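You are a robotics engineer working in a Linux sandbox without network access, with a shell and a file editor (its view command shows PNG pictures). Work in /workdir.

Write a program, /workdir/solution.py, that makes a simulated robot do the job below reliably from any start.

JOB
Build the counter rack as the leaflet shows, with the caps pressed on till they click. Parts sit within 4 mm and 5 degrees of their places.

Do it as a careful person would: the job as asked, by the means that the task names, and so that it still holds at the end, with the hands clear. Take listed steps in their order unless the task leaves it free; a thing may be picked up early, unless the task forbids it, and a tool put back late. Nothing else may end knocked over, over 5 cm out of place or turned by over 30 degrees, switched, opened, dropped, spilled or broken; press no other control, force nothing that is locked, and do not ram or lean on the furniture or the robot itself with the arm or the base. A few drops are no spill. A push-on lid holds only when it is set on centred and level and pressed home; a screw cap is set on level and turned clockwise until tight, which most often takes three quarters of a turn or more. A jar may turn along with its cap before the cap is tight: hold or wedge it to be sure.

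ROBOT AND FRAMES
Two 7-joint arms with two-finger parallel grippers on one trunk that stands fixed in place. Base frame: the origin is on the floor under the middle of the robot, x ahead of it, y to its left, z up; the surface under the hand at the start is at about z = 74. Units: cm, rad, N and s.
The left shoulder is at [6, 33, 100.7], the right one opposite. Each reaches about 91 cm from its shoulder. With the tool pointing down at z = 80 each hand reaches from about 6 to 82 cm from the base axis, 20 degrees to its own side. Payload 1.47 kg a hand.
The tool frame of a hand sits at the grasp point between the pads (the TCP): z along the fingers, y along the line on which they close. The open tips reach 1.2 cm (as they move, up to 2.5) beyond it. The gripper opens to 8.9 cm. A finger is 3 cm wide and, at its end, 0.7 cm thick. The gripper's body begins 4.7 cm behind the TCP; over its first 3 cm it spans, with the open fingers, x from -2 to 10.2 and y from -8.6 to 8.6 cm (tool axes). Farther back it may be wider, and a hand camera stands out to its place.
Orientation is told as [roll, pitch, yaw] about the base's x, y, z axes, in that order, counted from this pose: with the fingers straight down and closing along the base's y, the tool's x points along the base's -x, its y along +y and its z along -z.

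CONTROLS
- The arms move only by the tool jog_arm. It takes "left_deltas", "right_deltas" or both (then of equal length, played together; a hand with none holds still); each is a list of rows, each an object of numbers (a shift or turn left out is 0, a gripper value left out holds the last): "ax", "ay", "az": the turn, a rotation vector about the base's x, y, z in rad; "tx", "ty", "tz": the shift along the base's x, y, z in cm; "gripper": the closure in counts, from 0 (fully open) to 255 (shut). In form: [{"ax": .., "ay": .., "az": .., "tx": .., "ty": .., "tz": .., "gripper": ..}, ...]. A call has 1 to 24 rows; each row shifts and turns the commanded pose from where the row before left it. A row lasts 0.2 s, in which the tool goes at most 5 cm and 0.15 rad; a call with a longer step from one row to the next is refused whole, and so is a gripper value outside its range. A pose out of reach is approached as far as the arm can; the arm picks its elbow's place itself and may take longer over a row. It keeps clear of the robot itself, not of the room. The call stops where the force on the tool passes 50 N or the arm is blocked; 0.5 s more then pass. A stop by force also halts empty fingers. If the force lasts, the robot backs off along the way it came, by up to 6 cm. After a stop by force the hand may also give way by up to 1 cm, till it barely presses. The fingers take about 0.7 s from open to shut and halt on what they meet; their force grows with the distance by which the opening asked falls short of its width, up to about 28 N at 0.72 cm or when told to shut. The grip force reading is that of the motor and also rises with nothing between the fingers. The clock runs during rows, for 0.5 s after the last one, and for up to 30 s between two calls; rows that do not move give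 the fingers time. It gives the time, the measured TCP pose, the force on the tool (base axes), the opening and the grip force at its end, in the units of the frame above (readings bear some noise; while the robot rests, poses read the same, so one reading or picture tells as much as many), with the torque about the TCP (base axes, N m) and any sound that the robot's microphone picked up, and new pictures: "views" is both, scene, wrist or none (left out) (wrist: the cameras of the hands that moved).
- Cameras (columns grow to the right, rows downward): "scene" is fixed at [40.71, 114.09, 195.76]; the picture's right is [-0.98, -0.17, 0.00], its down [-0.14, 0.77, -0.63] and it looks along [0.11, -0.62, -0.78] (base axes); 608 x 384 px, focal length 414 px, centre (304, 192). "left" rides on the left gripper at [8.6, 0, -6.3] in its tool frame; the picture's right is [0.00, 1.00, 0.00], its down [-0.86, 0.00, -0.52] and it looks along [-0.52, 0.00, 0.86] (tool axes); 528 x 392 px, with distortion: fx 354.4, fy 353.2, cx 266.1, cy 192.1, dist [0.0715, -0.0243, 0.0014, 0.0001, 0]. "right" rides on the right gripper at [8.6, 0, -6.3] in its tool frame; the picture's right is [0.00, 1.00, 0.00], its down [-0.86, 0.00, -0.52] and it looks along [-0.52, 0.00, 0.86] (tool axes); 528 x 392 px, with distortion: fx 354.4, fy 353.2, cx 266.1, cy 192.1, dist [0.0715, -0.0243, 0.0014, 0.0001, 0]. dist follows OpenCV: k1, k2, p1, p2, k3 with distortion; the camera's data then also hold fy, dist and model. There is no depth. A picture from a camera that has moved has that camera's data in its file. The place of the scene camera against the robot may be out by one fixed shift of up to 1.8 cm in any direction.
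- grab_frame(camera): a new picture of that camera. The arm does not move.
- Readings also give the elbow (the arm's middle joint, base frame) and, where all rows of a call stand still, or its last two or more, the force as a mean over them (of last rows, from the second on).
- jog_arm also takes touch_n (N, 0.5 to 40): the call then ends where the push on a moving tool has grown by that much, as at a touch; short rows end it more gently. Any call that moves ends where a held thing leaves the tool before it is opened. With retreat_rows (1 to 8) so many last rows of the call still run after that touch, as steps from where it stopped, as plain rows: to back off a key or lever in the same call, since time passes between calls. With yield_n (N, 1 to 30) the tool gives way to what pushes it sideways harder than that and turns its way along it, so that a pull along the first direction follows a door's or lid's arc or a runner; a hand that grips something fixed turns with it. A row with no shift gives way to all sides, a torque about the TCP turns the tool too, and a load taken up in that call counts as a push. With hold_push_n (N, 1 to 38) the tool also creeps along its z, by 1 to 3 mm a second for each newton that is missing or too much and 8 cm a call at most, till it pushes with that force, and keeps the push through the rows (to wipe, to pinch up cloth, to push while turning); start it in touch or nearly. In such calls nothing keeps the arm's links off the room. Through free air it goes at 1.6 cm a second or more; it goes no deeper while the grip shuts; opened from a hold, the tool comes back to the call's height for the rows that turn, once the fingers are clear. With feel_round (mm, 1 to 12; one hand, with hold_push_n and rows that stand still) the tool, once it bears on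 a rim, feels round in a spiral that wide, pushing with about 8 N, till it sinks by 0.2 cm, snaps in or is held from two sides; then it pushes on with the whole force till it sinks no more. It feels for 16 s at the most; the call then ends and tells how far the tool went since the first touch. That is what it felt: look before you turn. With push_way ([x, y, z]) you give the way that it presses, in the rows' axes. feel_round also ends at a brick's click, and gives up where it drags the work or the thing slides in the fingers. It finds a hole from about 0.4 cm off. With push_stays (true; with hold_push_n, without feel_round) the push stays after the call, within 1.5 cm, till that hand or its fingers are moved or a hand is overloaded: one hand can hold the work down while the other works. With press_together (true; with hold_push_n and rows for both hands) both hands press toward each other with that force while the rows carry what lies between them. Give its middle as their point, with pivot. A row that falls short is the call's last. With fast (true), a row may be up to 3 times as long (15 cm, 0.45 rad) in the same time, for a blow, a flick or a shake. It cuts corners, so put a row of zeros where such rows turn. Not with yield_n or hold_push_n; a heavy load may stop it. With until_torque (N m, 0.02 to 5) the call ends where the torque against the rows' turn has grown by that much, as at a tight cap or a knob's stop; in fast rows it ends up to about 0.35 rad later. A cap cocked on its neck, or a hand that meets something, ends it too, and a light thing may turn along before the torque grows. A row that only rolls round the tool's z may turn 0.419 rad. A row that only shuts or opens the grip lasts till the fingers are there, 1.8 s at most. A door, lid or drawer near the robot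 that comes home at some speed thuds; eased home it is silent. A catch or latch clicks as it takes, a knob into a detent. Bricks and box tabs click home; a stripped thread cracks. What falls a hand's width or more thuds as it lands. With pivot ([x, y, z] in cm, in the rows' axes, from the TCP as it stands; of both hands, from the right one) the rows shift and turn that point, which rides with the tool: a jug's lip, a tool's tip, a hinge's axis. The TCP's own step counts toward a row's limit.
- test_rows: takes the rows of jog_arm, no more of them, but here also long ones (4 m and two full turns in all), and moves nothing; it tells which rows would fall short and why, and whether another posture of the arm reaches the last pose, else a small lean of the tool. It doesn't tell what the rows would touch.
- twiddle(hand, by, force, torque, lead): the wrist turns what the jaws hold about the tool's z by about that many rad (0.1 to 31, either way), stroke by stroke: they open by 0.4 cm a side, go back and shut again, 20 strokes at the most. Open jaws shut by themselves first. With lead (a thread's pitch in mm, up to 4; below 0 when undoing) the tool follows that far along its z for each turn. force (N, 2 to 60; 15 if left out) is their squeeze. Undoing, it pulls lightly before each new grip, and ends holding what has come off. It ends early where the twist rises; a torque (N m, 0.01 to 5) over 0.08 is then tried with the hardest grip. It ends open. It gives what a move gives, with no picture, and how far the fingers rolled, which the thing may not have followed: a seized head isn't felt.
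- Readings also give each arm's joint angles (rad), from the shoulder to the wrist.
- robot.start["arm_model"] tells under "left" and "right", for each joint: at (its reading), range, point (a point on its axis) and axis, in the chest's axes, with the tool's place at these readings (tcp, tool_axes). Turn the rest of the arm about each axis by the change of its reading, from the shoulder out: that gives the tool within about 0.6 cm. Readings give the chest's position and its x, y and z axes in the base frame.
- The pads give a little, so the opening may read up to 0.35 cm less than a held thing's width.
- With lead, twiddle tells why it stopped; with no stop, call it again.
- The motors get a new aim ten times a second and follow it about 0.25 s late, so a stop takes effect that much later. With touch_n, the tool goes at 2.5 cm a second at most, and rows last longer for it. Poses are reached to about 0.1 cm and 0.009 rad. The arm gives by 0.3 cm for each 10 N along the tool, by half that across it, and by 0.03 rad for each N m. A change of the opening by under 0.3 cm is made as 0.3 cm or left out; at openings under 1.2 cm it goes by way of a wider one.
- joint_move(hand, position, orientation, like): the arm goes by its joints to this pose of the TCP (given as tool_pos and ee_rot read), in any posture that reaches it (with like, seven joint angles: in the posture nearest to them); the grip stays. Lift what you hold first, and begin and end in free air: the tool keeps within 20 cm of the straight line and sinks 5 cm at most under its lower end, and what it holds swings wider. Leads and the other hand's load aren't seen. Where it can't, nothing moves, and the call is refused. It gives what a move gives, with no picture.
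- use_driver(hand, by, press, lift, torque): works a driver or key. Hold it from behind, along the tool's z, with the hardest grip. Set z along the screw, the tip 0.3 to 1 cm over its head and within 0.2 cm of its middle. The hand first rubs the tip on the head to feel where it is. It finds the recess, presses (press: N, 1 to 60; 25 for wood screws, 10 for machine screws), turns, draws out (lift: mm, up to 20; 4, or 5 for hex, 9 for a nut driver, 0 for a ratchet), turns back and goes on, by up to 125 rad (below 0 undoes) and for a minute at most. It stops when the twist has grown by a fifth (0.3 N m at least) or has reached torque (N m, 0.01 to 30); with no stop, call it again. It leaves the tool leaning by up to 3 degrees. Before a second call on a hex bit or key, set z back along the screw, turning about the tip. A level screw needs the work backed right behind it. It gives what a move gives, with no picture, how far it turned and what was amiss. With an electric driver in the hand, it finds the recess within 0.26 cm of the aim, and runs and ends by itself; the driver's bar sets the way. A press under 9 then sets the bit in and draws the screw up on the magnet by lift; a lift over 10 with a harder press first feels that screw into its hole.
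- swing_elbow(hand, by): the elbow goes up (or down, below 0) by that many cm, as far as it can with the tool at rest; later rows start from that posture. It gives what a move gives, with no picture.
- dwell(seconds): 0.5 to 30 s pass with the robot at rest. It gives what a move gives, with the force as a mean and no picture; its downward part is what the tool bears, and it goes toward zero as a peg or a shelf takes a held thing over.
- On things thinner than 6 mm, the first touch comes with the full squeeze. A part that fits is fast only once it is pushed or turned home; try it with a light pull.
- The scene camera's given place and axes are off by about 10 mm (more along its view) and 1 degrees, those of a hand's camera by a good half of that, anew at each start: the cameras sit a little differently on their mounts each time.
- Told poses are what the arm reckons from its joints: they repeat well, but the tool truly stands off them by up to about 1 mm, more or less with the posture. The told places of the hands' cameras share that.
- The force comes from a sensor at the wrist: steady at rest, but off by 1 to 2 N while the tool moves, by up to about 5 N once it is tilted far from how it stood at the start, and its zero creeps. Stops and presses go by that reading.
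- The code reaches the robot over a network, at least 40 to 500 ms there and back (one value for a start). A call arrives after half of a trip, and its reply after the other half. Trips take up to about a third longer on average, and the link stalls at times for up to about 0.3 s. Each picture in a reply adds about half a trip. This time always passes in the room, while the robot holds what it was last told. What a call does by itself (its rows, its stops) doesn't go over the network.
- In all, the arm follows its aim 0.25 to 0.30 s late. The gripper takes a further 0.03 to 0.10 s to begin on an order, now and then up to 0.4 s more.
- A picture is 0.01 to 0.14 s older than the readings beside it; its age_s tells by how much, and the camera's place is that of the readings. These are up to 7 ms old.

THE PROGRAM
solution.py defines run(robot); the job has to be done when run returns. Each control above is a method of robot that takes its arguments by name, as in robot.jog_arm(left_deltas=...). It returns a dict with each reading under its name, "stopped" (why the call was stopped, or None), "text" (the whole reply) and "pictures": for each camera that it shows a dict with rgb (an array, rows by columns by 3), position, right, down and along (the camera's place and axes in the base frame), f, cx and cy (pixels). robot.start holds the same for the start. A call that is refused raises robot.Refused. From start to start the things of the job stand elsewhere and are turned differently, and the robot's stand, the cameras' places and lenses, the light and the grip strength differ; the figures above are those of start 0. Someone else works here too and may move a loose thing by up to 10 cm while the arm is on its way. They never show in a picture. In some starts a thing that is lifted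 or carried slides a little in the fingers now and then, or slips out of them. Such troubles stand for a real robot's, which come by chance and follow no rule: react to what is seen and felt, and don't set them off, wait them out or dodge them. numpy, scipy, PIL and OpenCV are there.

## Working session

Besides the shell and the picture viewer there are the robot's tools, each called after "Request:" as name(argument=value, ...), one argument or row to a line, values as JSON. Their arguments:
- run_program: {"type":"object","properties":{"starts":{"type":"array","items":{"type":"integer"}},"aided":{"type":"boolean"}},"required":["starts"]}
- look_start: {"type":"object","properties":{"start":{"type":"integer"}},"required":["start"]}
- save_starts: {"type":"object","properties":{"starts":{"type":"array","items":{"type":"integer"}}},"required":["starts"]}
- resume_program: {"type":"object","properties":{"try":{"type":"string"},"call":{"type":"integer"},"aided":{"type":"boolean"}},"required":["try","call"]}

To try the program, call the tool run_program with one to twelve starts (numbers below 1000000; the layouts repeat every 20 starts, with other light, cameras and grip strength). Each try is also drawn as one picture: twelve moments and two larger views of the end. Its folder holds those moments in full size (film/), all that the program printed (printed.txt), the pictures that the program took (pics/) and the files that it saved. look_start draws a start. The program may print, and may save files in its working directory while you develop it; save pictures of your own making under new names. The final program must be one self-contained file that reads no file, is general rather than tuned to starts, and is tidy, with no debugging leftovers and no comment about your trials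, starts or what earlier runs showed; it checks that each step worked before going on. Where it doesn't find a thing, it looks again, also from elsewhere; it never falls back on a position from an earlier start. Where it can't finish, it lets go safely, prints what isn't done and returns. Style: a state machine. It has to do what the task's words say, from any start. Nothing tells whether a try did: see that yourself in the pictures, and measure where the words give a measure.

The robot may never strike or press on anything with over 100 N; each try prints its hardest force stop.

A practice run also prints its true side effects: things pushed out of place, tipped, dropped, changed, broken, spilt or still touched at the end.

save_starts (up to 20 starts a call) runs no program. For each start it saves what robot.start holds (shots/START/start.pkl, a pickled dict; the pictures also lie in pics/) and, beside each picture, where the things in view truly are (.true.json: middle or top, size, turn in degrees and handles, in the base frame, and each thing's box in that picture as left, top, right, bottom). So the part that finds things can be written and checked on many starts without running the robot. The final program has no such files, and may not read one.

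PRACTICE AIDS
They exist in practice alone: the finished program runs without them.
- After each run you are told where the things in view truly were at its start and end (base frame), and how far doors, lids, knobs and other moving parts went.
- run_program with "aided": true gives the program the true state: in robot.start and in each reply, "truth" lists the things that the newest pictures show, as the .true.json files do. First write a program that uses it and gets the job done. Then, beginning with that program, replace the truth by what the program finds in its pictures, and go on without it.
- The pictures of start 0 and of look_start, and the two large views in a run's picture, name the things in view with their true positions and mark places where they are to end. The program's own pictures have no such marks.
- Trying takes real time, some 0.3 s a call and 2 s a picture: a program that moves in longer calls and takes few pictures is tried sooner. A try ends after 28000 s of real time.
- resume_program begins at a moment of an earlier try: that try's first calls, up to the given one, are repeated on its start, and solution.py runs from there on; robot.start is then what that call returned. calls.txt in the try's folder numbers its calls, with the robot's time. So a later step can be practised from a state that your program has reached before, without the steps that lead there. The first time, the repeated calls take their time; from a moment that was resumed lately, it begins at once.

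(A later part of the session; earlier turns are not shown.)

```bash
cd /workdir && cat dev/src/52_detect.py dev/src/55_motion.py
```

```text
# --------------------------------------------------------------------------------------
# Finding the parts in a set of pictures
# --------------------------------------------------------------------------------------

WHOLE_TABLE = np.array([(25.0, 103.0), (-82.0, 82.0)])
GOOD_SUPPORT = 0.32


class Chart:
    """The pictures laid over one another on level planes: what lies in a plane agrees in all."""

    SCALE, BORDER = 3, 72

    def __init__(self, views, region=WHOLE_TABLE, tall=()):
        self.views, self.origin, self.layers = views, region[:, 0], {}
        self.cells = (np.diff(region)[:, 0] // 2).astype(int) + 1
        self.size = self.cells * 2 * self.SCALE
        self.sources = []
        for view in views:
            clear = 1 - cv2.dilate(view.cover([*view.blockers, *(part.blocker for part in tall)]), np.ones((5, 5)))
            clear[[0, -1]] = clear[:, [0, -1]] = 0
            tones = cv2.GaussianBlur(view.rgb @ COLOUR_AXES, (0, 0), 0.8)
            self.sources.append((cv2.merge([*cv2.split(tones), clear.astype(np.float32)]), cv2.merge(view.classes[1:])))

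    def place(self, cell):
        return self.origin + (np.asarray(cell) + 0.5) / self.SCALE

    def layer(self, height):
        """Maps of the colour classes, and of the edges by the cosine and sine of twice their way."""
        if height not in self.layers:
            axes = [start + 2 * np.arange(-1, count + 1) + 1 for start, count in zip(self.origin, self.cells)]
            grid, rim = np.stack(np.meshgrid(*axes, [height], indexing="ij"), -1)[:, :, 0], 2 * self.SCALE
            total, weight = np.zeros((*self.size, 6), np.float32), np.zeros((*self.size, 1), np.float32)
            for view, (tones, classes) in zip(self.views, self.sources):
                pixels = cv2.resize(view.project(grid).astype(np.float32), None, fx=rim, fy=rim)[rim:-rim, rim:-rim]
                flat = sample(tones, pixels)
                clear = cv2.erode(np.ascontiguousarray(flat[..., 3]), np.ones((3, 3)))[..., None]
                gx, gy = (cv2.Sobel(flat, -1, k, 1 - k)[..., :3] / (4 * flat[..., :1] + 100) for k in (0, 1))
                xx, yy, xy = dot(gx, gx), dot(gy, gy), dot(gx, gy)
                edges = cv2.merge([xx - yy, 2 * xy]) / (xx + yy + 0.07 ** 2)[..., None]
                total[..., :4] += sample(classes, pixels) * clear
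                total[..., 4:] += edges * clear
                weight += clear
            maps = (total / (weight + 0.2)).transpose(2, 0, 1)
            self.layers[height] = np.pad(maps, ((0, 0), (self.BORDER,) * 2, (self.BORDER,) * 2))
        return self.layers[height]

    def probes(self, shape, rest):
        """Where to look for the shape's colour, for other colours and for its level edges."""
        points, normals = apply(rest, shape.points[~shape.printed]), shape.normals[~shape.printed] @ rest[:3, :3].T
        upper = normals[..., 2].min(1) > -0.9
        points, normals = points[upper], normals[upper]
        outward = unit((normals * (np.abs(normals[..., 2:]) < 0.9) * (1, 1, 0)).sum(1))
        outer = ~shape.contains(apply(inverse(rest), points + 1.2 * outward - 0.2 * Z)) & (dot(outward, points - rest[:3, 3]) > 0)
        chosen = np.random.default_rng(0).permutation(np.nonzero(outer)[0])[:40]
        points, outward, level = points[chosen], outward[chosen], normals[chosen, :, 2].max(1) > 0.9
        low = np.round(points[:, 2] * 2) / 2
        heights = np.where(points[:, 2] < TABLE + 7, low, 3 * np.round(points[:, 2] / 3))
        return points, outward, level, heights

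    def guesses(self, shape, rest):
        """Scores and frames for the shape, lying as in rest but shifted and turned on the level."""
        points, outward, level, heights = self.probes(shape, rest)
        layers = [self.layer(height) for height in heights]
        period = math.pi if shape is BAR else 2 * math.pi / len(shape.symmetry)
        step = np.clip(0.55 / norm(points[:, :2]).max(), 3 * DEG, 15 * DEG)
        best, best_yaw = np.zeros(self.size, np.float32), np.zeros(self.size, np.float32)
        for yaw in np.arange(0, period, step):
            rotation, score = turn(yaw * Z), np.zeros(self.size, np.float32)
            for point, way, edge, maps in zip(points @ rotation.T, outward @ rotation.T, level, layers):
                terms = [(shape.colour - 1, -0.5, 1.0), (shape.colour - 1, 1.1, -0.6)]
                if edge:
                    terms += [(4, 0.0, way[0] ** 2 - way[1] ** 2), (5, 0.0, 2 * way[0] * way[1])]
                for channel, offset, weight in terms:
                    x, y = (self.BORDER + round(self.SCALE * (point[k] + offset * way[k])) for k in (0, 1))
                    cv2.scaleAdd(maps[channel, x:x + self.size[0], y:y + self.size[1]], weight / len(points), score, score)
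            best_yaw[score > best] = yaw
            np.maximum(best, score, out=best)
        peaks = np.argwhere((best >= cv2.dilate(best, np.ones((7, 7)))) & (best > 0.45))
        return [(best[x, y], pose((*self.place((x, y)), 0), turn(best_yaw[x, y] * Z)) @ rest) for x, y in peaks]


def overlaps(shape, frame, parts, depth=0.5):
    """Whether the shape would reach into the table or into a part; a thing may stand in the holder."""
    others = merged([solid(*part.blocker) for part in parts if part.shape is not HOLDER])
    body = solid(pose(), shape.hull)
    return min(body_gaps(frame[None], body, others)[0], table_gaps(frame[None], body)[0]) < -depth


def levelled(shape, frame):
    """The frame, turned about the shape's middle until its steepest axis is upright."""
    steepest = frame[:3, np.argmax(np.abs(frame[2, :3]))]
    lean = cross(steepest * np.sign(steepest[2]), Z)
    return turned(frame, unit(lean) * math.asin(min(1, norm(lean))), apply(frame, shape.middle))


def settled(views, shape, fit, blockers):
    """The fit, or one that rests squarely on the table if that suits the pictures as well."""
    rest = shape.resting(levelled(shape, fit.frame), TABLE)
    if norm(apply(rest, shape.corners) - apply(fit.frame, shape.corners)).max() > 1.5:
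        return fit
    resting = fit_pose(views, shape, rest, on_table(0.5, 0.05), blockers, (5, 2))
    sunk = apply(fit.frame, shape.corners)[:, 2].min() < TABLE + 0.3
    return resting if resting.support > (0.8 if sunk else 0.97) * fit.support else fit


def evidence(fit):
    return (fit.support - 0.25) * math.sqrt(fit.count)


def best_fit(views, shape, frames, freedom, blockers, reaches=(7, 3, 2)):
    """The best of the fits that begin at each of the frames."""
    if len(frames) > 2:
        fits = [fit_pose(views, shape, frame, freedom, blockers, reaches[:1]) for frame in frames]
        frames = [fit.frame for fit in sorted(fits, key=evidence)[-3:]]
    return max((fit_pose(views, shape, frame, freedom, blockers, reaches) for frame in frames), key=evidence)


def usual_guesses(chart, shape):
    """Frames at which the shape may stand on the table as it was laid out, each with its variants."""
    rest = shape.resting(pose(rotation=LEAFLET_LEAN if shape is LEAFLET else np.eye(3)), TABLE)
    spins = pose(rotation=turn(np.outer(np.arange(0, 360, 30 if shape is UPRIGHT else 360) * DEG, Z)))
    return [(score, frame @ spins) for score, frame in chart.guesses(shape, rest)]


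def fallen_guesses(chart, shape, heights):
    """Frames at which the shape may have come to lie, on any side and on top of other things."""
    template, rotation = (BAR, turn(X * math.pi / 2)) if shape is UPRIGHT else (shape, np.eye(3))
    rest = pose(-rotation @ shape.middle, rotation)
    return [(score, frame @ np.array(shape.alike)) for height in heights
            for score, frame in chart.guesses(template, template.resting(rest, height))]


def confirm(views, shape, guesses, known, wanted, freedom, tries):
    """Fits the likeliest guesses and keeps those that the pictures bear out."""
    found = []
    for _, frames in sorted(guesses, key=lambda guess: -guess[0]):
        if len(found) == wanted or tries == 0:
            break
        others = [*known, *found]
        taken = any(part.shape is shape and norm(part.centre - apply(frames[0], shape.middle)) < 1.8 for part in others)
        frames = [] if taken else [frame for frame in frames if not overlaps(shape, frame, others, 0.9)]
        if not frames:
            continue
        blockers = [part.blocker for part in others]
        fit = settled(views, shape, best_fit(views, shape, frames, freedom, blockers), blockers)
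        good = fit.support > GOOD_SUPPORT and fit.count > 12 and not overlaps(shape, fit.frame, others)
        if good:
            found.append(Part(shape, fit.frame))
        else:
            tries -= 1
    return found


def find(views, shape, wanted, known, region=WHOLE_TABLE, chart=None):
    """Up to so many parts of the shape besides the known ones."""
    chart = chart or Chart(views, region)
    upright = np.diag([0.6, 0.6, 0.3, 0.004, 0.004, 0.15])
    found = confirm(views, shape, usual_guesses(chart, shape), known, wanted, upright, 3)
    if len(found) < wanted and len(shape.alike) > 1:
        guesses = fallen_guesses(chart, shape, TABLE + np.array([0.0, 1.0, 2.0, 3.0]))
        found += confirm(views, shape, guesses, [*known, *found], wanted - len(found), any_way(0.7, 0.08), 8)
    return found
# --------------------------------------------------------------------------------------
# Postures and paths
# --------------------------------------------------------------------------------------

LEVERS = np.array([70.0, 70.0, 50.0, 50.0, 32.0, 32.0, 14.0])
JOINT_COSTS = np.array([0.35, 0.35, 0.3, 0.2, 0.25, 0.2, 0.12])
Reach = namedtuple("Reach", "costs joints")


def discomfort(kinematics, joints):
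    """Cost of a posture: a low elbow, a stretched arm or a joint near its limit."""
    points = kinematics.frames(joints)[0]
    stretch = norm(points[:, 4] - points[:, 0]) - kinematics.upper - kinematics.fore
    return (0.04 * (kinematics.upper + points[:, 0, 2] - points[:, 3, 2]) + 1.2 * ramp(stretch, -3.0, 0.0)
            + 1.5 * (1 - ramp(kinematics.slack(joints), 0.1, 0.5)) + 0.3 * ramp(np.abs(joints[:, [0, 2]]), 1.5, 3.0).sum(1))


def best_of_each(index, costs, count):
    """Positions of the cheapest few entries for each value of the index."""
    order = np.lexsort((costs, index))
    order = order[np.isfinite(costs[order])]
    rank = np.arange(len(order)) - np.searchsorted(index[order], index[order])
    return order[rank < count]


def reach_along(space, paths, body, present, wanted=None, anchor=-1):
    """For each path of tool poses, its cost and the posture to begin it in.

    The postures are sought at one pose of the path, the anchor, and followed to both of its ends.
    """
    kinematics, anchor = space.kinematics, anchor % paths.shape[1]
    wanted = np.arange(len(paths)) if wanted is None else np.nonzero(wanted)[0]
    result = Reach(np.full(len(paths), np.inf), np.zeros((len(paths), 7)))
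    index, joints = kinematics.solve(paths[wanted, anchor], 48)
    if not len(index):
        return result
    index, costs = wanted[index], discomfort(kinematics, joints) + np.abs(joints - present) @ JOINT_COSTS
    keep = best_of_each(index, costs + 1.5 * np.random.default_rng(0).random(len(costs)), 10)
    index, joints, costs = index[keep], joints[keep], costs[keep]
    gaps = space.arm_gaps(joints, body)
    keep = best_of_each(index, np.where(gaps > 0.3, costs - 0.3 * gaps, np.inf), 3)
    index, joints, costs, gaps = index[keep], joints[keep], costs[keep], gaps[keep]
    if not len(index):
        return result
    for steps in (range(anchor + 1, paths.shape[1]), range(anchor - 1, -1, -1)):
        now = joints
        for step in steps:
            before, (now, short) = now, kinematics.follow(now, paths[index, step], 4)
            failed = (short > 0.05) | (kinematics.slack(now) < 0.1) | (np.abs(now - before).max(1) > 0.9)
            gaps = np.where(failed, -FAR, np.minimum(gaps, space.arm_gaps(now, body)))
    costs = np.where(gaps > 0.3, costs + 0.3 * (FAR - gaps), np.inf)
    keep = best_of_each(index, costs, 1)
    result.costs[index[keep]], result.joints[index[keep]] = costs[keep], now[keep]
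    return result


def postures_between(a, b, spacing=2.5):
    return np.linspace(a, b, int(norm((b - a) * LEVERS) / spacing) + 2)


def find_path(space, body, start, goal, clearance, nearest_x):
    """Postures that lead from start to goal by straight moves of the joints, or None.

    The path keeps its clearance, except near an end that has less, and the hand ahead of nearest_x.
    """
    kinematics, ends, random = space.kinematics, np.array([start, goal]), np.random.default_rng(1)

    def room(joints):
        return np.minimum(space.gaps(joints, body), kinematics.frames(joints)[2][:, 0, 3] - nearest_x)

    at_ends = room(ends)

    def clear(joints):
        allowed = at_ends - 0.3 + 0.08 * cdist(joints * LEVERS, ends * LEVERS)
        return room(joints) >= np.minimum(clearance, allowed.min(1))

    def edge_clear(a, b):
        joints = postures_between(a, b)
        return clear(joints[::5]).all() and clear(joints).all()

    if edge_clear(start, goal):
        return [goal]
    nodes, known = ends, {(0, 1): False}
    for spread in (0.05, 0.25, 0.5, 0.9):
        line = start + np.clip(random.uniform(-0.3, 1.3, (60, 1)), 0, 1) * (goal - start)
        lifts = random.uniform(0, 1, (60, 1)) * random.uniform((-12, -8, 4), (4, 8, 24), (60, 3))
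        fresh = kinematics.follow(line, shifted(kinematics.frames(line)[2], lifts))[0] + random.normal(0, spread, (60, 7))
        fresh = np.clip(fresh, kinematics.low + 0.15, kinematics.high - 0.15)
        nodes = np.vstack([nodes, fresh[clear(fresh)]])
        weights = cdist(nodes * LEVERS, nodes * LEVERS) + 25.0
        for (a, b), free in known.items():
            weights[a, b] = weights[b, a] = weights[a, b] if free else np.inf
        for _ in range(70):
            lengths, previous = dijkstra(weights, indices=1, return_predecessors=True)
            if not np.isfinite(lengths[0]):
                break
            route = [0]
            while route[-1] != 1:
                route.append(previous[route[-1]])
            for a, b in itertools.pairwise(route):
                edge = (min(a, b), max(a, b))
                if edge not in known:
                    known[edge] = edge_clear(nodes[a], nodes[b])
                if not known[edge]:
                    weights[a, b] = weights[b, a] = np.inf
                    break
            else:
                return list(nodes[route[1:]])
    return None


def short_moves(kinematics, start, goal):
    """The straight move of the joints, cut into pieces that each keep the tool near its own line."""
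    places = kinematics.frames(np.linspace(start, goal, 15))[2][:, :3, 3]
    astray = norm(places - np.linspace(places[0], places[-1], 15)).max()
    sink = min(places[0, 2], places[-1, 2]) - places[:, 2].min()
    if astray < 12 and sink < 3 and np.abs(goal - start).max() < 2.6:
        return [goal]
    middle = (start + goal) / 2
    return short_moves(kinematics, start, middle) + short_moves(kinematics, middle, goal)
```

```bash
cd /workdir && cat dev/src/60_robot.py dev/src/62_grasps.py dev/src/64_places.py
```

```text
# --------------------------------------------------------------------------------------
# The robot and what it believes about the room
# --------------------------------------------------------------------------------------

ROW_KEYS = ("tx", "ty", "tz", "ax", "ay", "az")
NEAREST_EMPTY, NEAREST_LOADED = 18.0, 33.0
BEHIND = np.array([span((-40, -9), 24, (60, 220)), span((-60, -24), 200, (60, 220))])
UNSEEN = np.array([span((24, 110), 220, (TABLE, 97.0)), span((82, 110), 220, (TABLE, 102.0))])


class Setback(Exception):
    """A step did not work; the state machine decides what to try next."""


class Arm:
    """One arm: its readings, its load and the calls that move it."""

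    def __init__(self, cell, name, kinematics):
        self.cell, self.name, self.kinematics = cell, name, kinematics
        self.side = np.sign(kinematics.shoulder[1])
        self.camera = Camera()
        self.load = self.grip = None

    def read(self, reply):
        rotation = Rotation.from_euler("xyz", reply[f"{self.name}_ee_rot"]).as_matrix() @ TOOL_DOWN
        self.tool = pose(reply[f"{self.name}_tool_pos"], rotation)
        self.joints = np.array(reply[f"{self.name}_joint angles"])
        self.force = np.array(reply[f"{self.name}_contact_force"])
        self.opening = float(np.clip(reply[f"{self.name}_opening"], 0, FULL_OPENING))
        if self.load:
            self.load.frame = self.tool @ self.grip

    def hold(self, part):
        self.load, self.grip = part, inverse(self.tool) @ part.frame

    @property
    def other(self):
        return next(arm for arm in self.cell.arms if arm is not self)

    @property
    def body(self):
        """The hand with its load, in the tool frame."""
        return merged([hand_solid(self.opening)] + ([solid(self.grip, self.load.shape.hull)] if self.load else []))

    @property
    def balls(self):
        return link_balls(*self.kinematics.frames(self.joints))[0]

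    def jog(self, target, step=3.5, **options):
        """Moves the tool along a straight line; tells why the move was stopped, if it was."""
        shift, spin = difference(self.tool, target)
        count = max(1, math.ceil(max(norm(shift) / step, norm(spin) / min(0.14, 0.05 * step))))
        row = dict(zip(ROW_KEYS, map(float, np.r_[shift, spin] / count)))
        for first in range(0, count, 24):
            reply = self.cell.call("jog_arm", **{f"{self.name}_deltas": [row] * min(24, count - first)}, **options)
            if reply["stopped"]:
                return reply["stopped"]
        return None

    def set_opening(self, opening):
        counts = int(round(255 * (1 - opening / FULL_OPENING)))
        self.cell.call("jog_arm", **{f"{self.name}_deltas": [{"gripper": min(255, max(0, counts))}]})

    def travel(self, goal):
        """Goes to a posture through free air."""
        space, body = self.cell.space(self), self.body
        nearest = NEAREST_LOADED if self.load else NEAREST_EMPTY
        for clearance in (2.8, 1.2):
            path = find_path(space, body, self.joints, goal, clearance, nearest)
            if path:
                break
        else:
            raise Setback(f"no free path for the {self.name} arm")
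        for posture in path:
            for piece in short_moves(self.kinematics, self.joints, posture):
                self.move_joints(piece)

    def move_joints(self, posture):
        tool = self.kinematics.forward(posture)
        angles = Rotation.from_matrix(tool[:3, :3] @ TOOL_DOWN).as_euler("xyz")
        reply = self.cell.call("joint_move", hand=self.name, position=tool[:3, 3].tolist(),
                               orientation=angles.tolist(), like=posture.tolist())
        if reply["stopped"] or np.abs(self.joints - posture).max() > 0.35:
            raise Setback(f"the {self.name} arm did not get to its posture")

    def look(self):
        picture = self.cell.call("grab_frame", camera=self.name)["pictures"][self.name]
        return View(picture, self.camera, self.cell.robot_blockers(self))


class Cell:
    """The two arms and the things that they know of."""

    def __init__(self, robot):
        self.robot = robot
        chest = pose(robot.start["chest position"], np.array(robot.start["chest axes"]).T)
        self.arms = [Arm(self, name, Kinematics(robot.start["arm_model"][name], chest)) for name in ("left", "right")]
        self.columns = np.array([arm.kinematics.shoulder - k * 6 * Z for arm in self.arms for k in range(2, 5)])
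        self.parts = []
        self.unseen = [UNSEEN]
        self.random = np.random.default_rng(0)
        for arm in self.arms:
            arm.read(robot.start)

    def call(self, control, **arguments):
        try:
            reply = getattr(self.robot, control)(**arguments)
        except self.robot.Refused as refusal:
            raise Setback(f"{control} was refused: {refusal}") from None
        for arm in self.arms:
            if f"{arm.name}_tool_pos" in reply:
                arm.read(reply)
        return reply

    def space(self, arm, without=(), extra=(), postures=None):
        """What the arm has to keep clear of, with the other arm in the given postures or as it stands."""
        other = arm.other
        parts = [part for part in [*self.parts, *extra] if part is not arm.load and part not in without]
        solids = [solid(*part.blocker) for part in parts] + [solid(pose(), boxes) for boxes in (BEHIND, *self.unseen)]
        balls, radii = [self.columns, other.kinematics.shoulder], [np.full(len(self.columns), 6.5), LINK_RADII[:1]]
        for posture in [other.joints] if postures is None else postures:
            frames = other.kinematics.frames(posture)
            solids.append(solid(frames[2][0], hand_boxes(other.opening)))
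            balls.append(link_balls(*frames)[0])
            radii.append(LINK_RADII)
        return Space(arm.kinematics, merged(solids), np.vstack(balls), np.concatenate(radii))

    def robot_blockers(self, arm):
        """The parts of the robot that may hide something from the arm's camera."""
        cubes = arm.other.balls[:, :, None] + 0.85 * LINK_RADII[:, None, None] * (-1, 1)
        return [(arm.tool, grown(finger_boxes(arm.opening)[:8], 0.1)),
                (arm.other.tool, hand_boxes(arm.other.opening)), (pose(), cubes)]


def viewing_tools(eyes, targets, rolls=8):
    """Tool poses that put the camera at each eye, looking at its target, for several rolls."""
    along = unit(np.atleast_2d(targets - eyes))[:, None]
    level = unit(cross(along, unit(Z + 0.01 * X)))
    angles = 2 * math.pi * np.arange(rolls)[:, None] / rolls
    right = np.cos(angles) * level + np.sin(angles) * cross(along, level)
    axes = np.stack([right, cross(along, right), np.broadcast_to(along, right.shape)], -1)
    return (pose(np.atleast_2d(eyes)[:, None], axes) @ inverse(CAMERA)).reshape(-1, 4, 4)


def go_to_best(arm, tools, costs=0.0, clearance=2.0):
    """Takes the arm to the cheapest of the tool poses that it can get to; tells whether it did."""
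    space, body = arm.cell.space(arm), arm.body
    wanted = np.isfinite(costs + np.zeros(len(tools)))
    wanted[wanted] = space.hand_gaps(tools[wanted], body) > clearance
    reach = reach_along(space, tools[:, None], body, arm.joints, wanted)
    total = reach.costs + costs
    for best in np.argsort(total)[:3]:
        if np.isfinite(total[best]):
            try:
                arm.travel(reach.joints[best])
                return True
            except Setback:
                continue
    return False
# --------------------------------------------------------------------------------------
# Grasps, as tool poses in the part's frame
# --------------------------------------------------------------------------------------

Grasps = namedtuple("Grasps", "tools widths costs askew")
FINGER_ROOM = 1.1
HAND_BALLS = np.array([(0, 0, 0.5, 3.0), (0, 3.5, -4.5, 3.4), (0, -3.5, -4.5, 3.4), (0, 0, -10.5, 5.8),
                       (0, 0, -17, 5.8), (9.2, 0, -8.5, 3.6), (0, 0, -26, 8.5)])


def backed(tools, distance):
    """The tool poses, drawn back along their fingers."""
    return shifted(tools, -distance * tools[..., :3, 2])


def pinches(shape, centres, closing, width, depths, cost=0.0, askew=False, angles=range(0, 360, 15)):
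    """Grasps that close along one line round the centres, with the tips so deep beyond them."""
    first = -Z if abs(closing[2]) < 0.5 else Y
    tools, costs = [], []
    for centre, depth, angle, sign in itertools.product(np.array(centres, float), depths, angles, (1, -1)):
        approach = math.cos(angle * DEG) * first + math.sin(angle * DEG) * cross(closing, first)
        tools.append(pose(centre + approach * (depth - tip_reach(width)), axes_from(approach, sign * closing)))
        costs.append(cost + 0.1 * norm(centre - shape.middle) + 0.8 * (max(depths) - depth))
    tools, hand, part = np.array(tools), hand_solid(width + 0.4, width + FINGER_ROOM), solid(pose(), shape.hull)
    free = np.min([body_gaps(backed(tools, distance), hand, part) for distance in (0, 2, 4)], 0) > 0.15
    return Grasps(tools[free], np.full(free.sum(), width), np.array(costs)[free], np.full(free.sum(), askew))


def corner_pinches(shape, centres, width, depths):
    """Grasps on a square part that are turned against its faces, for where the arm can do no better."""
    return [pinches(shape, centres, heading((quarter + angle) * DEG),
                    round(width * math.sqrt(2) * math.cos((45 - abs(angle)) * DEG), 2), depths,
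                    cost=1.0 + abs(angle) / 15, askew=True, angles=range(-90, 91, 15))
            for quarter in (0, 90) for angle in (-30, -15, 15, 30, 45)]


@cache
def grasps_of(shape):
    if shape is UPRIGHT:
        along = [(0, 0, z) for z in (2.5, 6.3, 9.8, 11.5, 13.2, 16.5, 20.2)]
        groups = [pinches(shape, along, closing, POST, (0.55, 1.5)) for closing in (X, Y)]
        groups += corner_pinches(shape, [(0, 0, 11.5), (0, 0, 20.2)], POST, (1.8,))
    elif shape is BEAM:
        along = [(x, 0, 0) for x in range(-8, 9, 2)]
        angles = [side + tilt for side in (0, 180) for tilt in range(-60, 61, 15)]
        groups = [pinches(shape, along, Y, 1.4, (0.15, 0.75), angles=angles),
                  pinches(shape, along, Z, 2.2, (0.35, 0.9), cost=0.8, angles=angles)]
    elif shape is DECK:
        angles, depths = range(-60, 61, 10), (0.3, 0.65, 0.95)
        groups = [pinches(shape, [(x, y, 2.2) for x in (-4, -2, 0, 2, 4) for y in (-7.05, 7.05)], Y, 0.3, depths, angles=angles),
                  pinches(shape, [(x, y, 2.2) for x in (-10.65, 10.65) for y in (-2, 0, 2)], X, 0.3, depths, 3.0, angles=angles)]
        groups = [group._replace(costs=group.costs + 0.3 * np.abs(dot(group.tools[:, :2, 3], cross(group.tools[:, :3, 1], Z)[:, :2])))
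                  for group in groups]
    else:
        centre = [(0, 0, 1.0)]
        groups = [pinches(shape, centre, closing, CAP_WIDTH, (-0.1, 0.3, 0.7)) for closing in (X, Y)]
        groups += corner_pinches(shape, centre, CAP_WIDTH, (0.3, 0.7))
    return Grasps(*(np.concatenate(column) for column in zip(*groups)))


@cache
def twins_of(shape):
    """For each turn that leaves the shape as it is, which grasp each grasp turns into."""
    tools = grasps_of(shape).tools
    return np.array([cdist((symmetry @ tools).reshape(-1, 16), tools.reshape(-1, 16)).argmin(1) for symmetry in shape.symmetry])


def crowding(first, second):
    """Cost of having one hand at each of the first tool poses and the other at each of the second."""
    one, two = (HAND_BALLS[:, :3] @ np.swapaxes(tools[:, :3, :3], 1, 2) + tools[:, None, :3, 3] for tools in (first, second))
    gaps = np.full((len(first), len(second)), FAR)
    for a, b in np.ndindex(len(HAND_BALLS), len(HAND_BALLS)):
        np.minimum(gaps, cdist(one[:, a], two[:, b]) - HAND_BALLS[a, 3] - HAND_BALLS[b, 3], out=gaps)
    spread = ramp(cdist(one[:, -1], two[:, -1]), 20.0, 42.0)
    return np.where(gaps > 0.2, 0.25 * (FAR - gaps) + 2.0 * (1 - spread), np.inf).astype(np.float32)


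@cache
def crowding_of(shape):
    return crowding(grasps_of(shape).tools, grasps_of(shape).tools)
# --------------------------------------------------------------------------------------
# The places of the parts in the rack, and the way into each
# --------------------------------------------------------------------------------------

RACK_TOP = TABLE + PLATE + POST_HEIGHT
Step = namedtuple("Step", "frame look", defaults=(False,))


def level_frame(position, along):
    return pose(position, turn(yaw_of(along) * Z))


def raised(frame, height):
    return shifted(frame, height * Z)


class Place:
    """Where a part belongs. Its goal follows from where the things that bear it really are.

    The way in is a list of the part's frames that ends right over the goal. The hand leaves by
    drawing back along its fingers and then, where it would stand among the uprights, by rising.
    """

    shape, drops, draw_back, rise_to = None, (0.0,), 8.0, 0.0

    def __init__(self, name, bearers):
        self.name, self.bearers, self.part = name, bearers, None

    @property
    def frame(self):
        return self.part.frame if self.part else self.goal()

    def goal(self):
        raise NotImplementedError

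    def way_in(self, goal):
        raise NotImplementedError

    def key_points(self):
        """Points of the part at which it has to fit, in its own frame."""
        raise NotImplementedError


class Base(Place):
    shape = PLINTH


class Socket(Place):
    shape = UPRIGHT

    def __init__(self, name, base, x, y):
        super().__init__(name, [base])
        self.seat = level_frame((x, y, PLATE), -x * X)

    def goal(self):
        return self.bearers[0].frame @ self.seat

    def way_in(self, goal):
        return [Step(raised(goal, 9.0)), Step(raised(goal, 3.6), look=True)]

    def key_points(self):
        return np.array([(0, 0, 0.0), (0, 0, 8.0)])


class Pockets(Place):
    """A beam has only 2 mm of play between its uprights, so it is swung in between them end by end."""

    shape, drops, draw_back, rise_to = BEAM, (0.0, 0.4, 0.8, 1.2), 4.0, RACK_TOP + 5.0

    def __init__(self, name, sockets, floor):
        super().__init__(name, sockets)
        self.floor = floor

    def goal(self):
        a, b = (apply(socket.frame, (POST / 2, 0, self.floor + TONGUE_DROP)) for socket in self.bearers)
        return level_frame((a + b) / 2, b - a)

    def way_in(self, goal):
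        along, over = goal[:3, 0], raised(goal, POCKET_DEPTH + 0.8)
        side = -np.sign(goal[0, 1])
        aside = side * goal[:3, 1]
        swung = turned(over, -side * 6.5 * DEG * Z, apply(over, 12.4 * X))
        beside = shifted(swung, 2.6 * aside - 0.6 * along)
        return [Step(raised(beside, RACK_TOP + 4.0 - beside[2, 3])), Step(beside, look=True),
                Step(shifted(swung, -0.6 * along)), Step(shifted(swung, 0.22 * along)),
                Step(shifted(over, 0.22 * along)), Step(over)]

    def key_points(self):
        return np.array([(-12.0, 0, 0), (12.0, 0, 0)])


class Shelf(Place):
    shape, draw_back, rise_to = DECK, 4.0, RACK_TOP + 5.0

    def __init__(self, name, beams, sockets):
        super().__init__(name, [*beams, *sockets])

    def goal(self):
        beams, posts = (np.array([place.frame for place in group]) for group in (self.bearers[:2], self.bearers[2:]))
        along = unit(beams[0, :3, 0] + np.sign(beams[0, :3, 0] @ beams[1, :3, 0]) * beams[1, :3, 0])
        centre = beams[:, :3, 3].mean(0) + (BEAM_TOP - RIB) * Z
        between_posts = (posts[:, :3, 3] + posts[:, :3, 2] * (centre[2] - posts[:, 2:3, 3])).mean(0)
        return level_frame(centre + along * ((between_posts - centre) @ along), along)

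    def way_in(self, goal):
        over_pockets = TABLE + PLATE + POCKET_FLOORS[1] + POCKET_DEPTH + 0.2 - goal[2, 3]
        last = [Step(raised(goal, 1.6), look=True)] if over_pockets > 3 else []
        return [Step(raised(goal, RACK_TOP + 3.0 - goal[2, 3])), Step(raised(goal, over_pockets), look=True), *last]

    def key_points(self):
        return np.array([(x, y, RIB) for x in (-10.5, 10.5) for y in (-6.0, 6.0)])


class PostTop(Place):
    shape, draw_back = CAP, 7.0

    def goal(self):
        return self.bearers[0].frame @ pose((POST_HEIGHT - CAP_DEPTH) * Z)

    def way_in(self, goal):
        return [Step(raised(goal, 6.0)), Step(raised(goal, CAP_DEPTH + 0.8), look=True)]

    def key_points(self):
        return box_corners(CAP.hull)[0]


class Spot(Place):
    """A free spot on the table."""

    def __init__(self, shape, frame):
        super().__init__("table", [])
        self.shape, self.rest = shape, frame

    def goal(self):
        return self.rest

    def way_in(self, goal):
        return [Step(raised(goal, 6.0)), Step(raised(goal, 1.0))]


def rack_stages(plinth):
    """The leaflet's steps in their order. Within a step the far side comes first."""
    base = Base("plinth", [])
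    base.part = plinth
    far = np.sign(plinth.frame[0, 1])
    left = np.sign(plinth.frame[1, 0])
    rows = {name: [Socket(f"{name} {end} upright", base, 13.5 * left * x, 6.5 * far * y) for end, x in (("left", 1), ("right", -1))]
            for name, y in (("far", 1), ("near", -1))}
    sockets = [*rows["far"], *rows["near"]]
    stages = [sockets]
    for level, floor in zip(("lower", "upper"), POCKET_FLOORS):
        beams = [Pockets(f"{level} {name} beam", row, floor) for name, row in rows.items()]
        stages += [beams, [Shelf(f"{level} deck", beams, sockets)]]
    return stages + [[PostTop(f"cap of the {socket.name}", [socket]) for socket in sockets]]
```

```bash
cd /workdir && cat dev/src/66_routes.py dev/common.py tmp/t11.py tmp/t9.py tmp/e.py; ls tmp runs
```

```text
# --------------------------------------------------------------------------------------
# Choosing arms and grasps
# --------------------------------------------------------------------------------------

LEAST_GAP, HOVER, LIFT = 0.22, 8.0, 4.5
HANDOVER_COST, SET_DOWN_COST = 4.0, 25.0


def sweep(paths, anchor):
    """The poses along the paths, at most 3 cm apart, beginning with the anchor."""
    yield paths[:, anchor]
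    for a, b in itertools.pairwise(paths.swapaxes(0, 1)):
        shift = b[:, :3, 3] - a[:, :3, 3]
        count = math.ceil(norm(shift).max() / 3.0)
        for k in range(count):
            yield shifted(a, shift * k / count)
    yield paths[:, -1]


def judge(arm, space, paths, widths, anchor):
    """Cost and first posture for each path of the hand, with fingers set for things of these widths."""
    kinematics = arm.kinematics
    wrists = backed(paths[:, anchor], -kinematics.wrist_in_tool[2])[:, :3, 3]
    reach = kinematics.upper + kinematics.fore + norm(kinematics.wrist_in_tool[:2])
    gaps = np.where(norm(wrists - kinematics.shoulder) < reach, FAR, -FAR)
    for width in np.unique(widths[gaps > 0]):
        hand, group = hand_solid(width, width + FINGER_ROOM), np.nonzero((widths == width) & (gaps > 0))[0]
        for tools in sweep(paths[group], anchor):
            alive = gaps[group] > LEAST_GAP
            apart = np.where(table_gaps(tools[alive], hand) > LEAST_GAP, FAR, -FAR)
            apart[apart > 0] = body_gaps(tools[alive][apart > 0], hand, space.things)
            gaps[group[alive]] = np.minimum(gaps[group[alive]], apart)
    costs, joints = reach_along(space, paths, hand_solid(4.0), arm.joints, gaps > LEAST_GAP, anchor)
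    return Reach(costs + 1.5 * (1 - ramp(gaps, LEAST_GAP, 1.5)), joints)


def picking(arm, space, part, tools, widths):
    """Cost and first posture for taking the part with each grasp; space does not hold the part."""
    at = part.frame @ tools
    lifted = body_gaps(np.array([raised(part.frame, h) for h in (1.5, 3.0, LIFT)]), solid(pose(), part.shape.hull), space.things)
    blocked = np.inf if lifted.min() < -0.3 else 0.0
    costs, joints = judge(arm, space, np.stack([backed(at, HOVER), at, raised(at, LIFT)], 1), widths, 1)
    return Reach(costs + blocked, joints)


def least_drops(space, place, goals, tools, widths):
    """How far over its seat the part has to be let go, for the fingers to keep off what is below."""
    drops, seated = np.full(len(tools), place.drops[-1]), goals @ tools
    for drop, width in itertools.product(place.drops[-2::-1], np.unique(widths)):
        group = np.nonzero(widths == width)[0]
        gaps = space.hand_gaps(raised(seated[group], drop), hand_solid(width, width + FINGER_ROOM))
        drops[group[gaps > LEAST_GAP + 0.1]] = drop
    return drops


def way_out(place, seated):
    """The hand's poses after it has let go."""
    back = backed(seated, place.draw_back)
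    return [back, shifted(back, np.maximum(place.rise_to - back[..., 2:3, 3], 0.0) * Z)]


def placing(arm, space, place, goals, tools, widths):
    """Cost and first posture for bringing the part to each goal with the grasp that goes with it."""
    ways = np.array([[step.frame for step in place.way_in(goal)] for goal in goals.reshape(-1, 4, 4)]) @ tools[:, None]
    drops = least_drops(space, place, goals, tools, widths)
    seated = shifted(goals @ tools, drops[:, None] * Z)
    paths = np.concatenate([ways, np.stack([seated, *way_out(place, seated)], 1)], 1)
    costs, joints = judge(arm, space, paths, widths, ways.shape[1])
    return Reach(costs + 1.5 * drops, joints)


def passed_on(crowded, costs):
    """For each giver's grasp, the cost of going on by way of each taker's grasp."""
    return HANDOVER_COST + crowded + costs.astype(np.float32)


def onward_costs(cell, place, without):
    """For each arm and grasp, the cost of getting from there into the place, by up to two handovers."""
    shape, grasps = place.shape, grasps_of(place.shape)
    direct = {}
    for arm in cell.arms:
        square, costs = ~grasps.askew, np.full(len(grasps.tools), np.inf)
        costs[square] = placing(arm, cell.space(arm, without, postures=()), place, place.goal(),
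                                grasps.tools[square], grasps.widths[square]).costs
        direct[arm] = costs[twins_of(shape)].min(0)
    onward = direct
    for _ in range(2 if shape in (UPRIGHT, BEAM) else 0):
        onward = {arm: np.minimum(direct[arm], passed_on(crowding_of(shape), taking_costs(shape, onward[arm.other])).min(1))
                  for arm in cell.arms}
    return onward


def taking_costs(shape, onward):
    grasps = grasps_of(shape)
    return np.where(grasps.askew, np.inf, grasps.costs + onward)


def set_down_costs(shape):
    """Cost of going on by way of the table; it is least for grasps from the part's upper side."""
    return SET_DOWN_COST + 2.0 * (1 + grasps_of(shape).tools[:, 2, 2]) * (shape is not UPRIGHT)


Pick = namedtuple("Pick", "cost arm part tool width")


def best_pick(cell, part, onward=None, without=(), extra=(), unrest=0.0):
    """The cheapest way to take up a part, counting what has to follow."""
    grasps, picks = grasps_of(part.shape), []
    usable = ~grasps.askew | (part.frame[2, 2] > 0.99)
    for arm in cell.arms:
        costs = np.full(len(usable), np.inf)
        space = cell.space(arm, [part, *without], extra, postures=())
        costs[usable] = picking(arm, space, part, grasps.tools[usable], grasps.widths[usable]).costs
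        costs += grasps.costs + np.minimum(set_down_costs(part.shape), onward[arm] if onward else np.inf)
        best = np.argmin(costs + unrest * cell.random.random(len(costs)))
        picks.append(Pick(costs[best], arm, part, grasps.tools[best], grasps.widths[best]))
    return min(picks, key=lambda pick: pick.cost)


def plan_meeting(giver, tool, width):
    """Postures in which the giver shows its load and the other hand hovers before this grasp on it."""
    cell, taker, part = giver.cell, giver.other, giver.load
    own = inverse(giver.grip)
    rotations = Rotation.random(2500, cell.random).as_matrix()
    across = unit(rotations @ (backed(own, 24.0) - backed(tool, 24.0))[:3, 3]) * giver.side
    forward = rotations @ (own[:3, 2] + tool[:3, 2])
    rotations = rotations[(across[:, 1] > 0.6) & (forward[:, 0] > -0.3) & (forward[:, 2] < 0.5)]
    centres = cell.random.uniform((42, -14, 88), (58, 14, 114), (len(rotations), 3))
    frames = pose(centres - rotations @ part.shape.middle, rotations)
    spaces = [cell.space(arm, [part], postures=()) for arm in (giver, taker)]
    frames = frames[spaces[0].hand_gaps(frames, solid(pose(), part.shape.hull)) > 3.0]
    if not len(frames):
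        return None
    paths = (np.stack([frames @ own, backed(frames @ own, HOVER)], 1), np.stack([backed(frames @ tool, HOVER), frames @ tool], 1))
    giving = judge(giver, spaces[0], paths[0], np.full(len(frames), giver.opening + 2.0), 0)
    taking = judge(taker, spaces[1], paths[1], np.full(len(frames), width + 2.0), 1)
    costs = giving.costs + taking.costs + 0.04 * (frames[:, :3, :3] @ part.shape.middle + frames[:, :3, 3])[:, 2]
    for k in np.argsort(costs)[:min(20, np.isfinite(costs).sum())]:
        giver_ends, taker_ends = (np.vstack([reach.joints[k], arm.kinematics.follow(reach.joints[k], path[k, 1:], 4)[0]])
                                  for arm, reach, path in zip((giver, taker), (giving, taking), paths))
        if cell.space(taker, [part], postures=giver_ends).gaps(taker_ends, hand_solid(width + 2.0)).min() > 0.8:
            return giving.joints[k], taking.joints[k]
    return None
import pickle, json, numpy as np, cv2
def load(s): return pickle.load(open(f'/workdir/shots/{s}/start.pkl','rb'))
def truth(s):
    out=[]
    for c in ['scene','left','right']:
        for t in json.load(open(f'/workdir/shots/{s}/pics/000_{c}.true.json'))['things']:
            if not any(o['name']==t['name'] and o['centre']==t['centre'] for o in out): out.append(t)
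    return sorted(out,key=lambda t:t['name'])
def save(name,rgb): cv2.imwrite(f'/workdir/tmp/{name}.png',np.ascontiguousarray(rgb[...,::-1]))
def recs(n):
    import glob
    return pickle.load(open(glob.glob(f'/workdir/runs/{n:03d}_*/rec.pkl')[0],'rb'))
def sheet(name,ims,cols=3,k=1.0):
    h=max(i.shape[0] for i in ims); w=max(i.shape[1] for i in ims)
    L=[np.pad(i,((0,h-i.shape[0]),(0,w-i.shape[1]),(0,0))) for i in ims]
    while len(L)%cols: L.append(L[0]*0)
    a=np.vstack([np.hstack(L[i:i+cols]) for i in range(0,len(L),cols)])
    if k!=1: a=cv2.resize(a,None,fx=k,fy=k,interpolation=cv2.INTER_CUBIC if k>1 else cv2.INTER_AREA)
    save(name,a)
def true_parts(T):
    """(shape, frame) from truth list; lying uprights are skipped"""
    import lib as L
    out=[]
    for t in T:
        sh={'rack upright':L.UPRIGHT,'rack beam':L.BEAM,'rack deck':L.DECK,'upright cap':L.CAP,'rack plinth':L.PLINTH,'upright holder':L.HOLDER}.get(t['name'])
        if sh is None or t['tilt']>3: continue
        R=L.turn(L.Z*(t['yaw']+90*(sh is L.HOLDER))*L.DEG)
        out.append((sh,L.pose(np.array(t['centre'])-R@sh.bounds.mean(1),R)))
    return out
def tool_of(state,h):
    import lib as L
    return L.pose(state[h+'_tool_pos'],L.Rotation.from_euler('xyz',state[h+'_ee_rot']).as_matrix()@L.TOOL_DOWN)
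def view_of(r,cams):
    import lib as L
    h=r['h']; fb=L.finger_boxes(r['state'][h+'_opening'])[:8].copy(); fb[...,0]-=.1; fb[...,1]+=.1
    return L.View(r['pic'],cams[h],[(tool_of(r['state'],h),fb)])
def overlay(view,parts,k=2,gamma=0.7,crop=None):
    import lib as L
    im=cv2.resize((255*(view.rgb/255)**gamma).astype(np.uint8),None,fx=k,fy=k,interpolation=cv2.INTER_CUBIC)
    for p in parts:
        i,P,o,ol=L.visible_edges(view,p.shape,p.frame,[q.blocker for q in parts if q is not p])
        for (u,v),a in zip((view.project(P)+.5)*k-.5,ol):
            cv2.circle(im,(int(u*16),int(v*16)),16,(255,0,0) if a else (255,255,0),-1,cv2.LINE_AA,4)
    if crop is not None:
        x0,y0,x1,y1=crop; im=im[int(y0*k):int(y1*k),int(x0*k):int(x1*k)]
    return im
def measure_faces(views,parts,shape,reach=3,blur=0.8):
    """offsets of each box face from the edge residuals"""
    import lib as L
    n=len(shape.boxes)*6; A=np.eye(n)*1e-2; b=np.zeros(n); D=[]
    for p in parts:
        if p.shape is not shape: continue
        for v in views:
            t=L.trace(v,shape,p.frame,[q.blocker for q in parts if q is not p],reach)
            if not t: continue
            t=L.Trace(*[x[~shape.printed[t.index]] for x in t]); J=np.zeros((len(t.index),n)); g=t.slopes@p.frame[:3,:3]
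            for k in range(2):
                N=shape.normals[t.index,k]; ax=np.abs(N).argmax(1); side=(N.sum(1)>0).astype(int)
                J[np.arange(len(ax)),shape.owner[t.index]*6+ax*2+side]=g[np.arange(len(ax)),ax]
            D.append((J,t.offsets,t.weights))
    J,O,W=[np.vstack(x) for x in zip(*D)]; x=np.zeros(n)
    for bl in np.geomspace(reach/2,blur,10):
        s,a,_=L.associate(O,W,J@x,bl); H=(J.T*s)@J+np.eye(n)*10; x=np.linalg.solve(H,(J.T*s)@a)
    return shape.boxes+x.reshape(-1,3,2),np.sqrt(np.diag(np.linalg.inv(H))).reshape(-1,3,2)
def survey(s):
    import glob
    return pickle.load(open(sorted(glob.glob(f'/workdir/runs/00[678]_start{s}/rec.pkl'))[-1],'rb'))
def survey_views(s):
    import lib as L
    cams={'left':L.Camera(),'right':L.Camera()}
    return [L.View(r['pic'],cams[r['h']],r['blockers']) for r in survey(s)]
def found_parts(s):
    """parts as detected in the recorded survey, or from the truth where there is none"""
    import lib as L, os
    SH={x.name:x for x in (L.PLINTH,L.UPRIGHT,L.BEAM,L.DECK,L.CAP,L.HOLDER,L.LEAFLET)}
    if os.path.exists(f'/workdir/tmp/found{s}.pkl'): return [L.Part(SH[n],f) for n,f in pickle.load(open(f'/workdir/tmp/found{s}.pkl','rb'))]
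    P=[L.Part(*p) for p in true_parts(truth(s))]
    if not any(p.shape is L.PLINTH for p in P): P.append(L.Part(L.PLINTH,L.pose((71,10,74),L.turn(-L.Z*np.pi/2))))
    P=[L.Part(p.shape,p.shape.resting(p.frame,74.)) for p in P]
    ref=found_parts(14); d=[p for p in P if p.shape is L.PLINTH][0].centre-ref[0].centre
    return P+[L.Part(p.shape,L.shifted(p.frame,d*(1,1,0))) for p in ref if p.shape in (L.LEAFLET,L.HOLDER) and not any(q.shape is p.shape for q in P)]
import sys,time; sys.path.insert(0,'/workdir/dev')
from common import *; from lib import *
np.set_printoptions(precision=2,suppress=True,linewidth=200)
class R:
    class Refused(Exception): pass
    def __init__(s,n): s.start=load(n)
for sh in (UPRIGHT,BEAM,DECK,CAP):
    t=time.time(); g=grasps_of(sh); tw=twins_of(sh); print(sh.name,len(g.tools),g.askew.sum(),time.time()-t,max(np.abs(S@g.tools-g.tools[k]).max() for S,k in zip(sh.symmetry,tw)))
for s in map(int,sys.argv[1:]):
    c=Cell(R(s)); c.unseen=[]; c.parts=found_parts(s); pl=[p for p in c.parts if p.shape is PLINTH][0]; print(s,pl.centre)
    for stage in rack_stages(pl):
        for place in stage:
            t=time.time(); loose=[p for p in c.parts if p.shape is place.shape and not p.done]
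            on=onward_costs(c,place,loose); t1=time.time()-t
            picks=[best_pick(c,p,on) for p in loose]; b=min(picks,key=lambda p:p.cost)
            print(f'{place.name:32s}',np.array([on[a].min() for a in c.arms]),'%.1fs %.1fs'%(t1,time.time()-t-t1),np.array([p.cost for p in picks]),b.arm.name,b.part.centre,b.tool[:3,3],b.tool[:3,2])
            b.part.frame=place.goal(); b.part.done=True; place.part=b.part
import sys,time; sys.path.insert(0,'/workdir/dev')
from common import *; from lib import *
import lib
np.set_printoptions(precision=2,suppress=True,linewidth=200)
NAME={'rack upright':UPRIGHT,'rack beam':BEAM,'rack deck':DECK,'upright cap':CAP,'rack plinth':PLINTH,'upright holder':HOLDER}
for s in map(int,sys.argv[1:]):
    V=survey_views(s); t=time.time(); DEBUG.clear()
    c=Chart(V); g=max(usual_guesses(c,PLINTH),key=lambda g:g[0])[1][0]
    P=[Part(PLINTH,fit_pose(V,PLINTH,g,on_table(1,.05),reaches=(14,8)).frame)]
    calibrate(V,P,(16,10,6,3,2)); c=Chart(V)
    for sh,n in [(DECK,2),(BEAM,4),(HOLDER,1),(LEAFLET,1),(UPRIGHT,4),(CAP,4)]:
        f=find(V,sh,n,P,chart=c); P+=f
        if len(f)<n: print('MISSING',sh.name)
        if sh is BEAM: calibrate(V,[p for p in P if p.level],(4,2))
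    calibrate(V,[p for p in P if p.level and p.shape not in (LEAFLET,HOLDER)],(3,2),[p for p in P if not p.level])
    err={}
    for T in truth(s):
        sh=NAME.get(T['name'])
        if sh is None: continue
        p=min([p for p in P if p.shape is sh],key=lambda p:norm(p.centre-T['centre']))
        e=apply(p.frame,sh.bounds.mean(1))-T['centre']
        per=360/len(sh.symmetry); ey=(yaw_of(p.frame[:3,0])/DEG-T['yaw']-90*(sh is HOLDER)+per/2)%per-per/2 if T['tilt']<3 else 0
        err.setdefault(sh.name[:3],[]).append((norm(e),abs(ey)))
    print(s,'%.0fs'%(time.time()-t),' '.join(f"{k} {np.max(v,0)[0]:.2f}/{np.max(v,0)[1]:.0f}" for k,v in err.items()),'| min ok',{k[:3]:round(float(min(d[2] for d in DEBUG if d[0]==k and d[4])),2) for k in dict.fromkeys(d[0] for d in DEBUG if d[4])},'rejected',[(d[0][:3],round(float(d[2]),2)) for d in DEBUG if not d[4]])
    pickle.dump([(p.shape.name,p.frame) for p in P],open(f'/workdir/tmp/found{s}.pkl','wb'))
import pickle,time
SURVEY=[((32,10,128),(60,6)),((62,12,126),(66,-4)),((42,26,134),(46,22)),((68,26,128),(68,40)),((54,66,126),(64,36)),((30,44,130),(60,46))]
def run(robot):
    t0=time.time(); c=Cell(robot); rec=[]
    for arm in c.arms:
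        arm.set_opening(1.5)
        for eye,t in SURVEY:
            if go_to_best(arm,viewing_tools(np.array(eye)*(1,arm.side,1),np.array([t[0],t[1]*arm.side,78]),12)):
                r=c.call('grab_frame',camera=arm.name)
                rec.append(dict(h=arm.name,pic=r['pictures'][arm.name],blockers=c.robot_blockers(arm),truth=r.get('truth')))
            else: print('missed',arm.name,eye)
    pickle.dump(rec,open('rec.pkl','wb'))
    print('real',t0,time.time()-t0)
runs:
002_start0
003_start0
004_start7
005_start7
006_start0
006_start1
006_start14
006_start2
007_start10
007_start13
007_start15
007_start16
007_start17
007_start18
007_start19
007_start3
007_start4
007_start5
007_start8
007_start9

tmp:
a.png
b.png
c.png
cam7.pkl
e.py
found0.pkl
found1.pkl
found10.pkl
found13.pkl
found14.pkl
found15.pkl
found16.pkl
found17.pkl
found18.pkl
found19.pkl
found2.pkl
found3.pkl
found4.pkl
found5.pkl
found8.pkl
found9.pkl
o1
o2
sc0.png
sc1.png
sc2.png
sc3.png
t1.py
t10.py
t11.py
t2.py
t3.py
t4.py
t5.py
t6.py
t7.py
t8.py
t9.py
```

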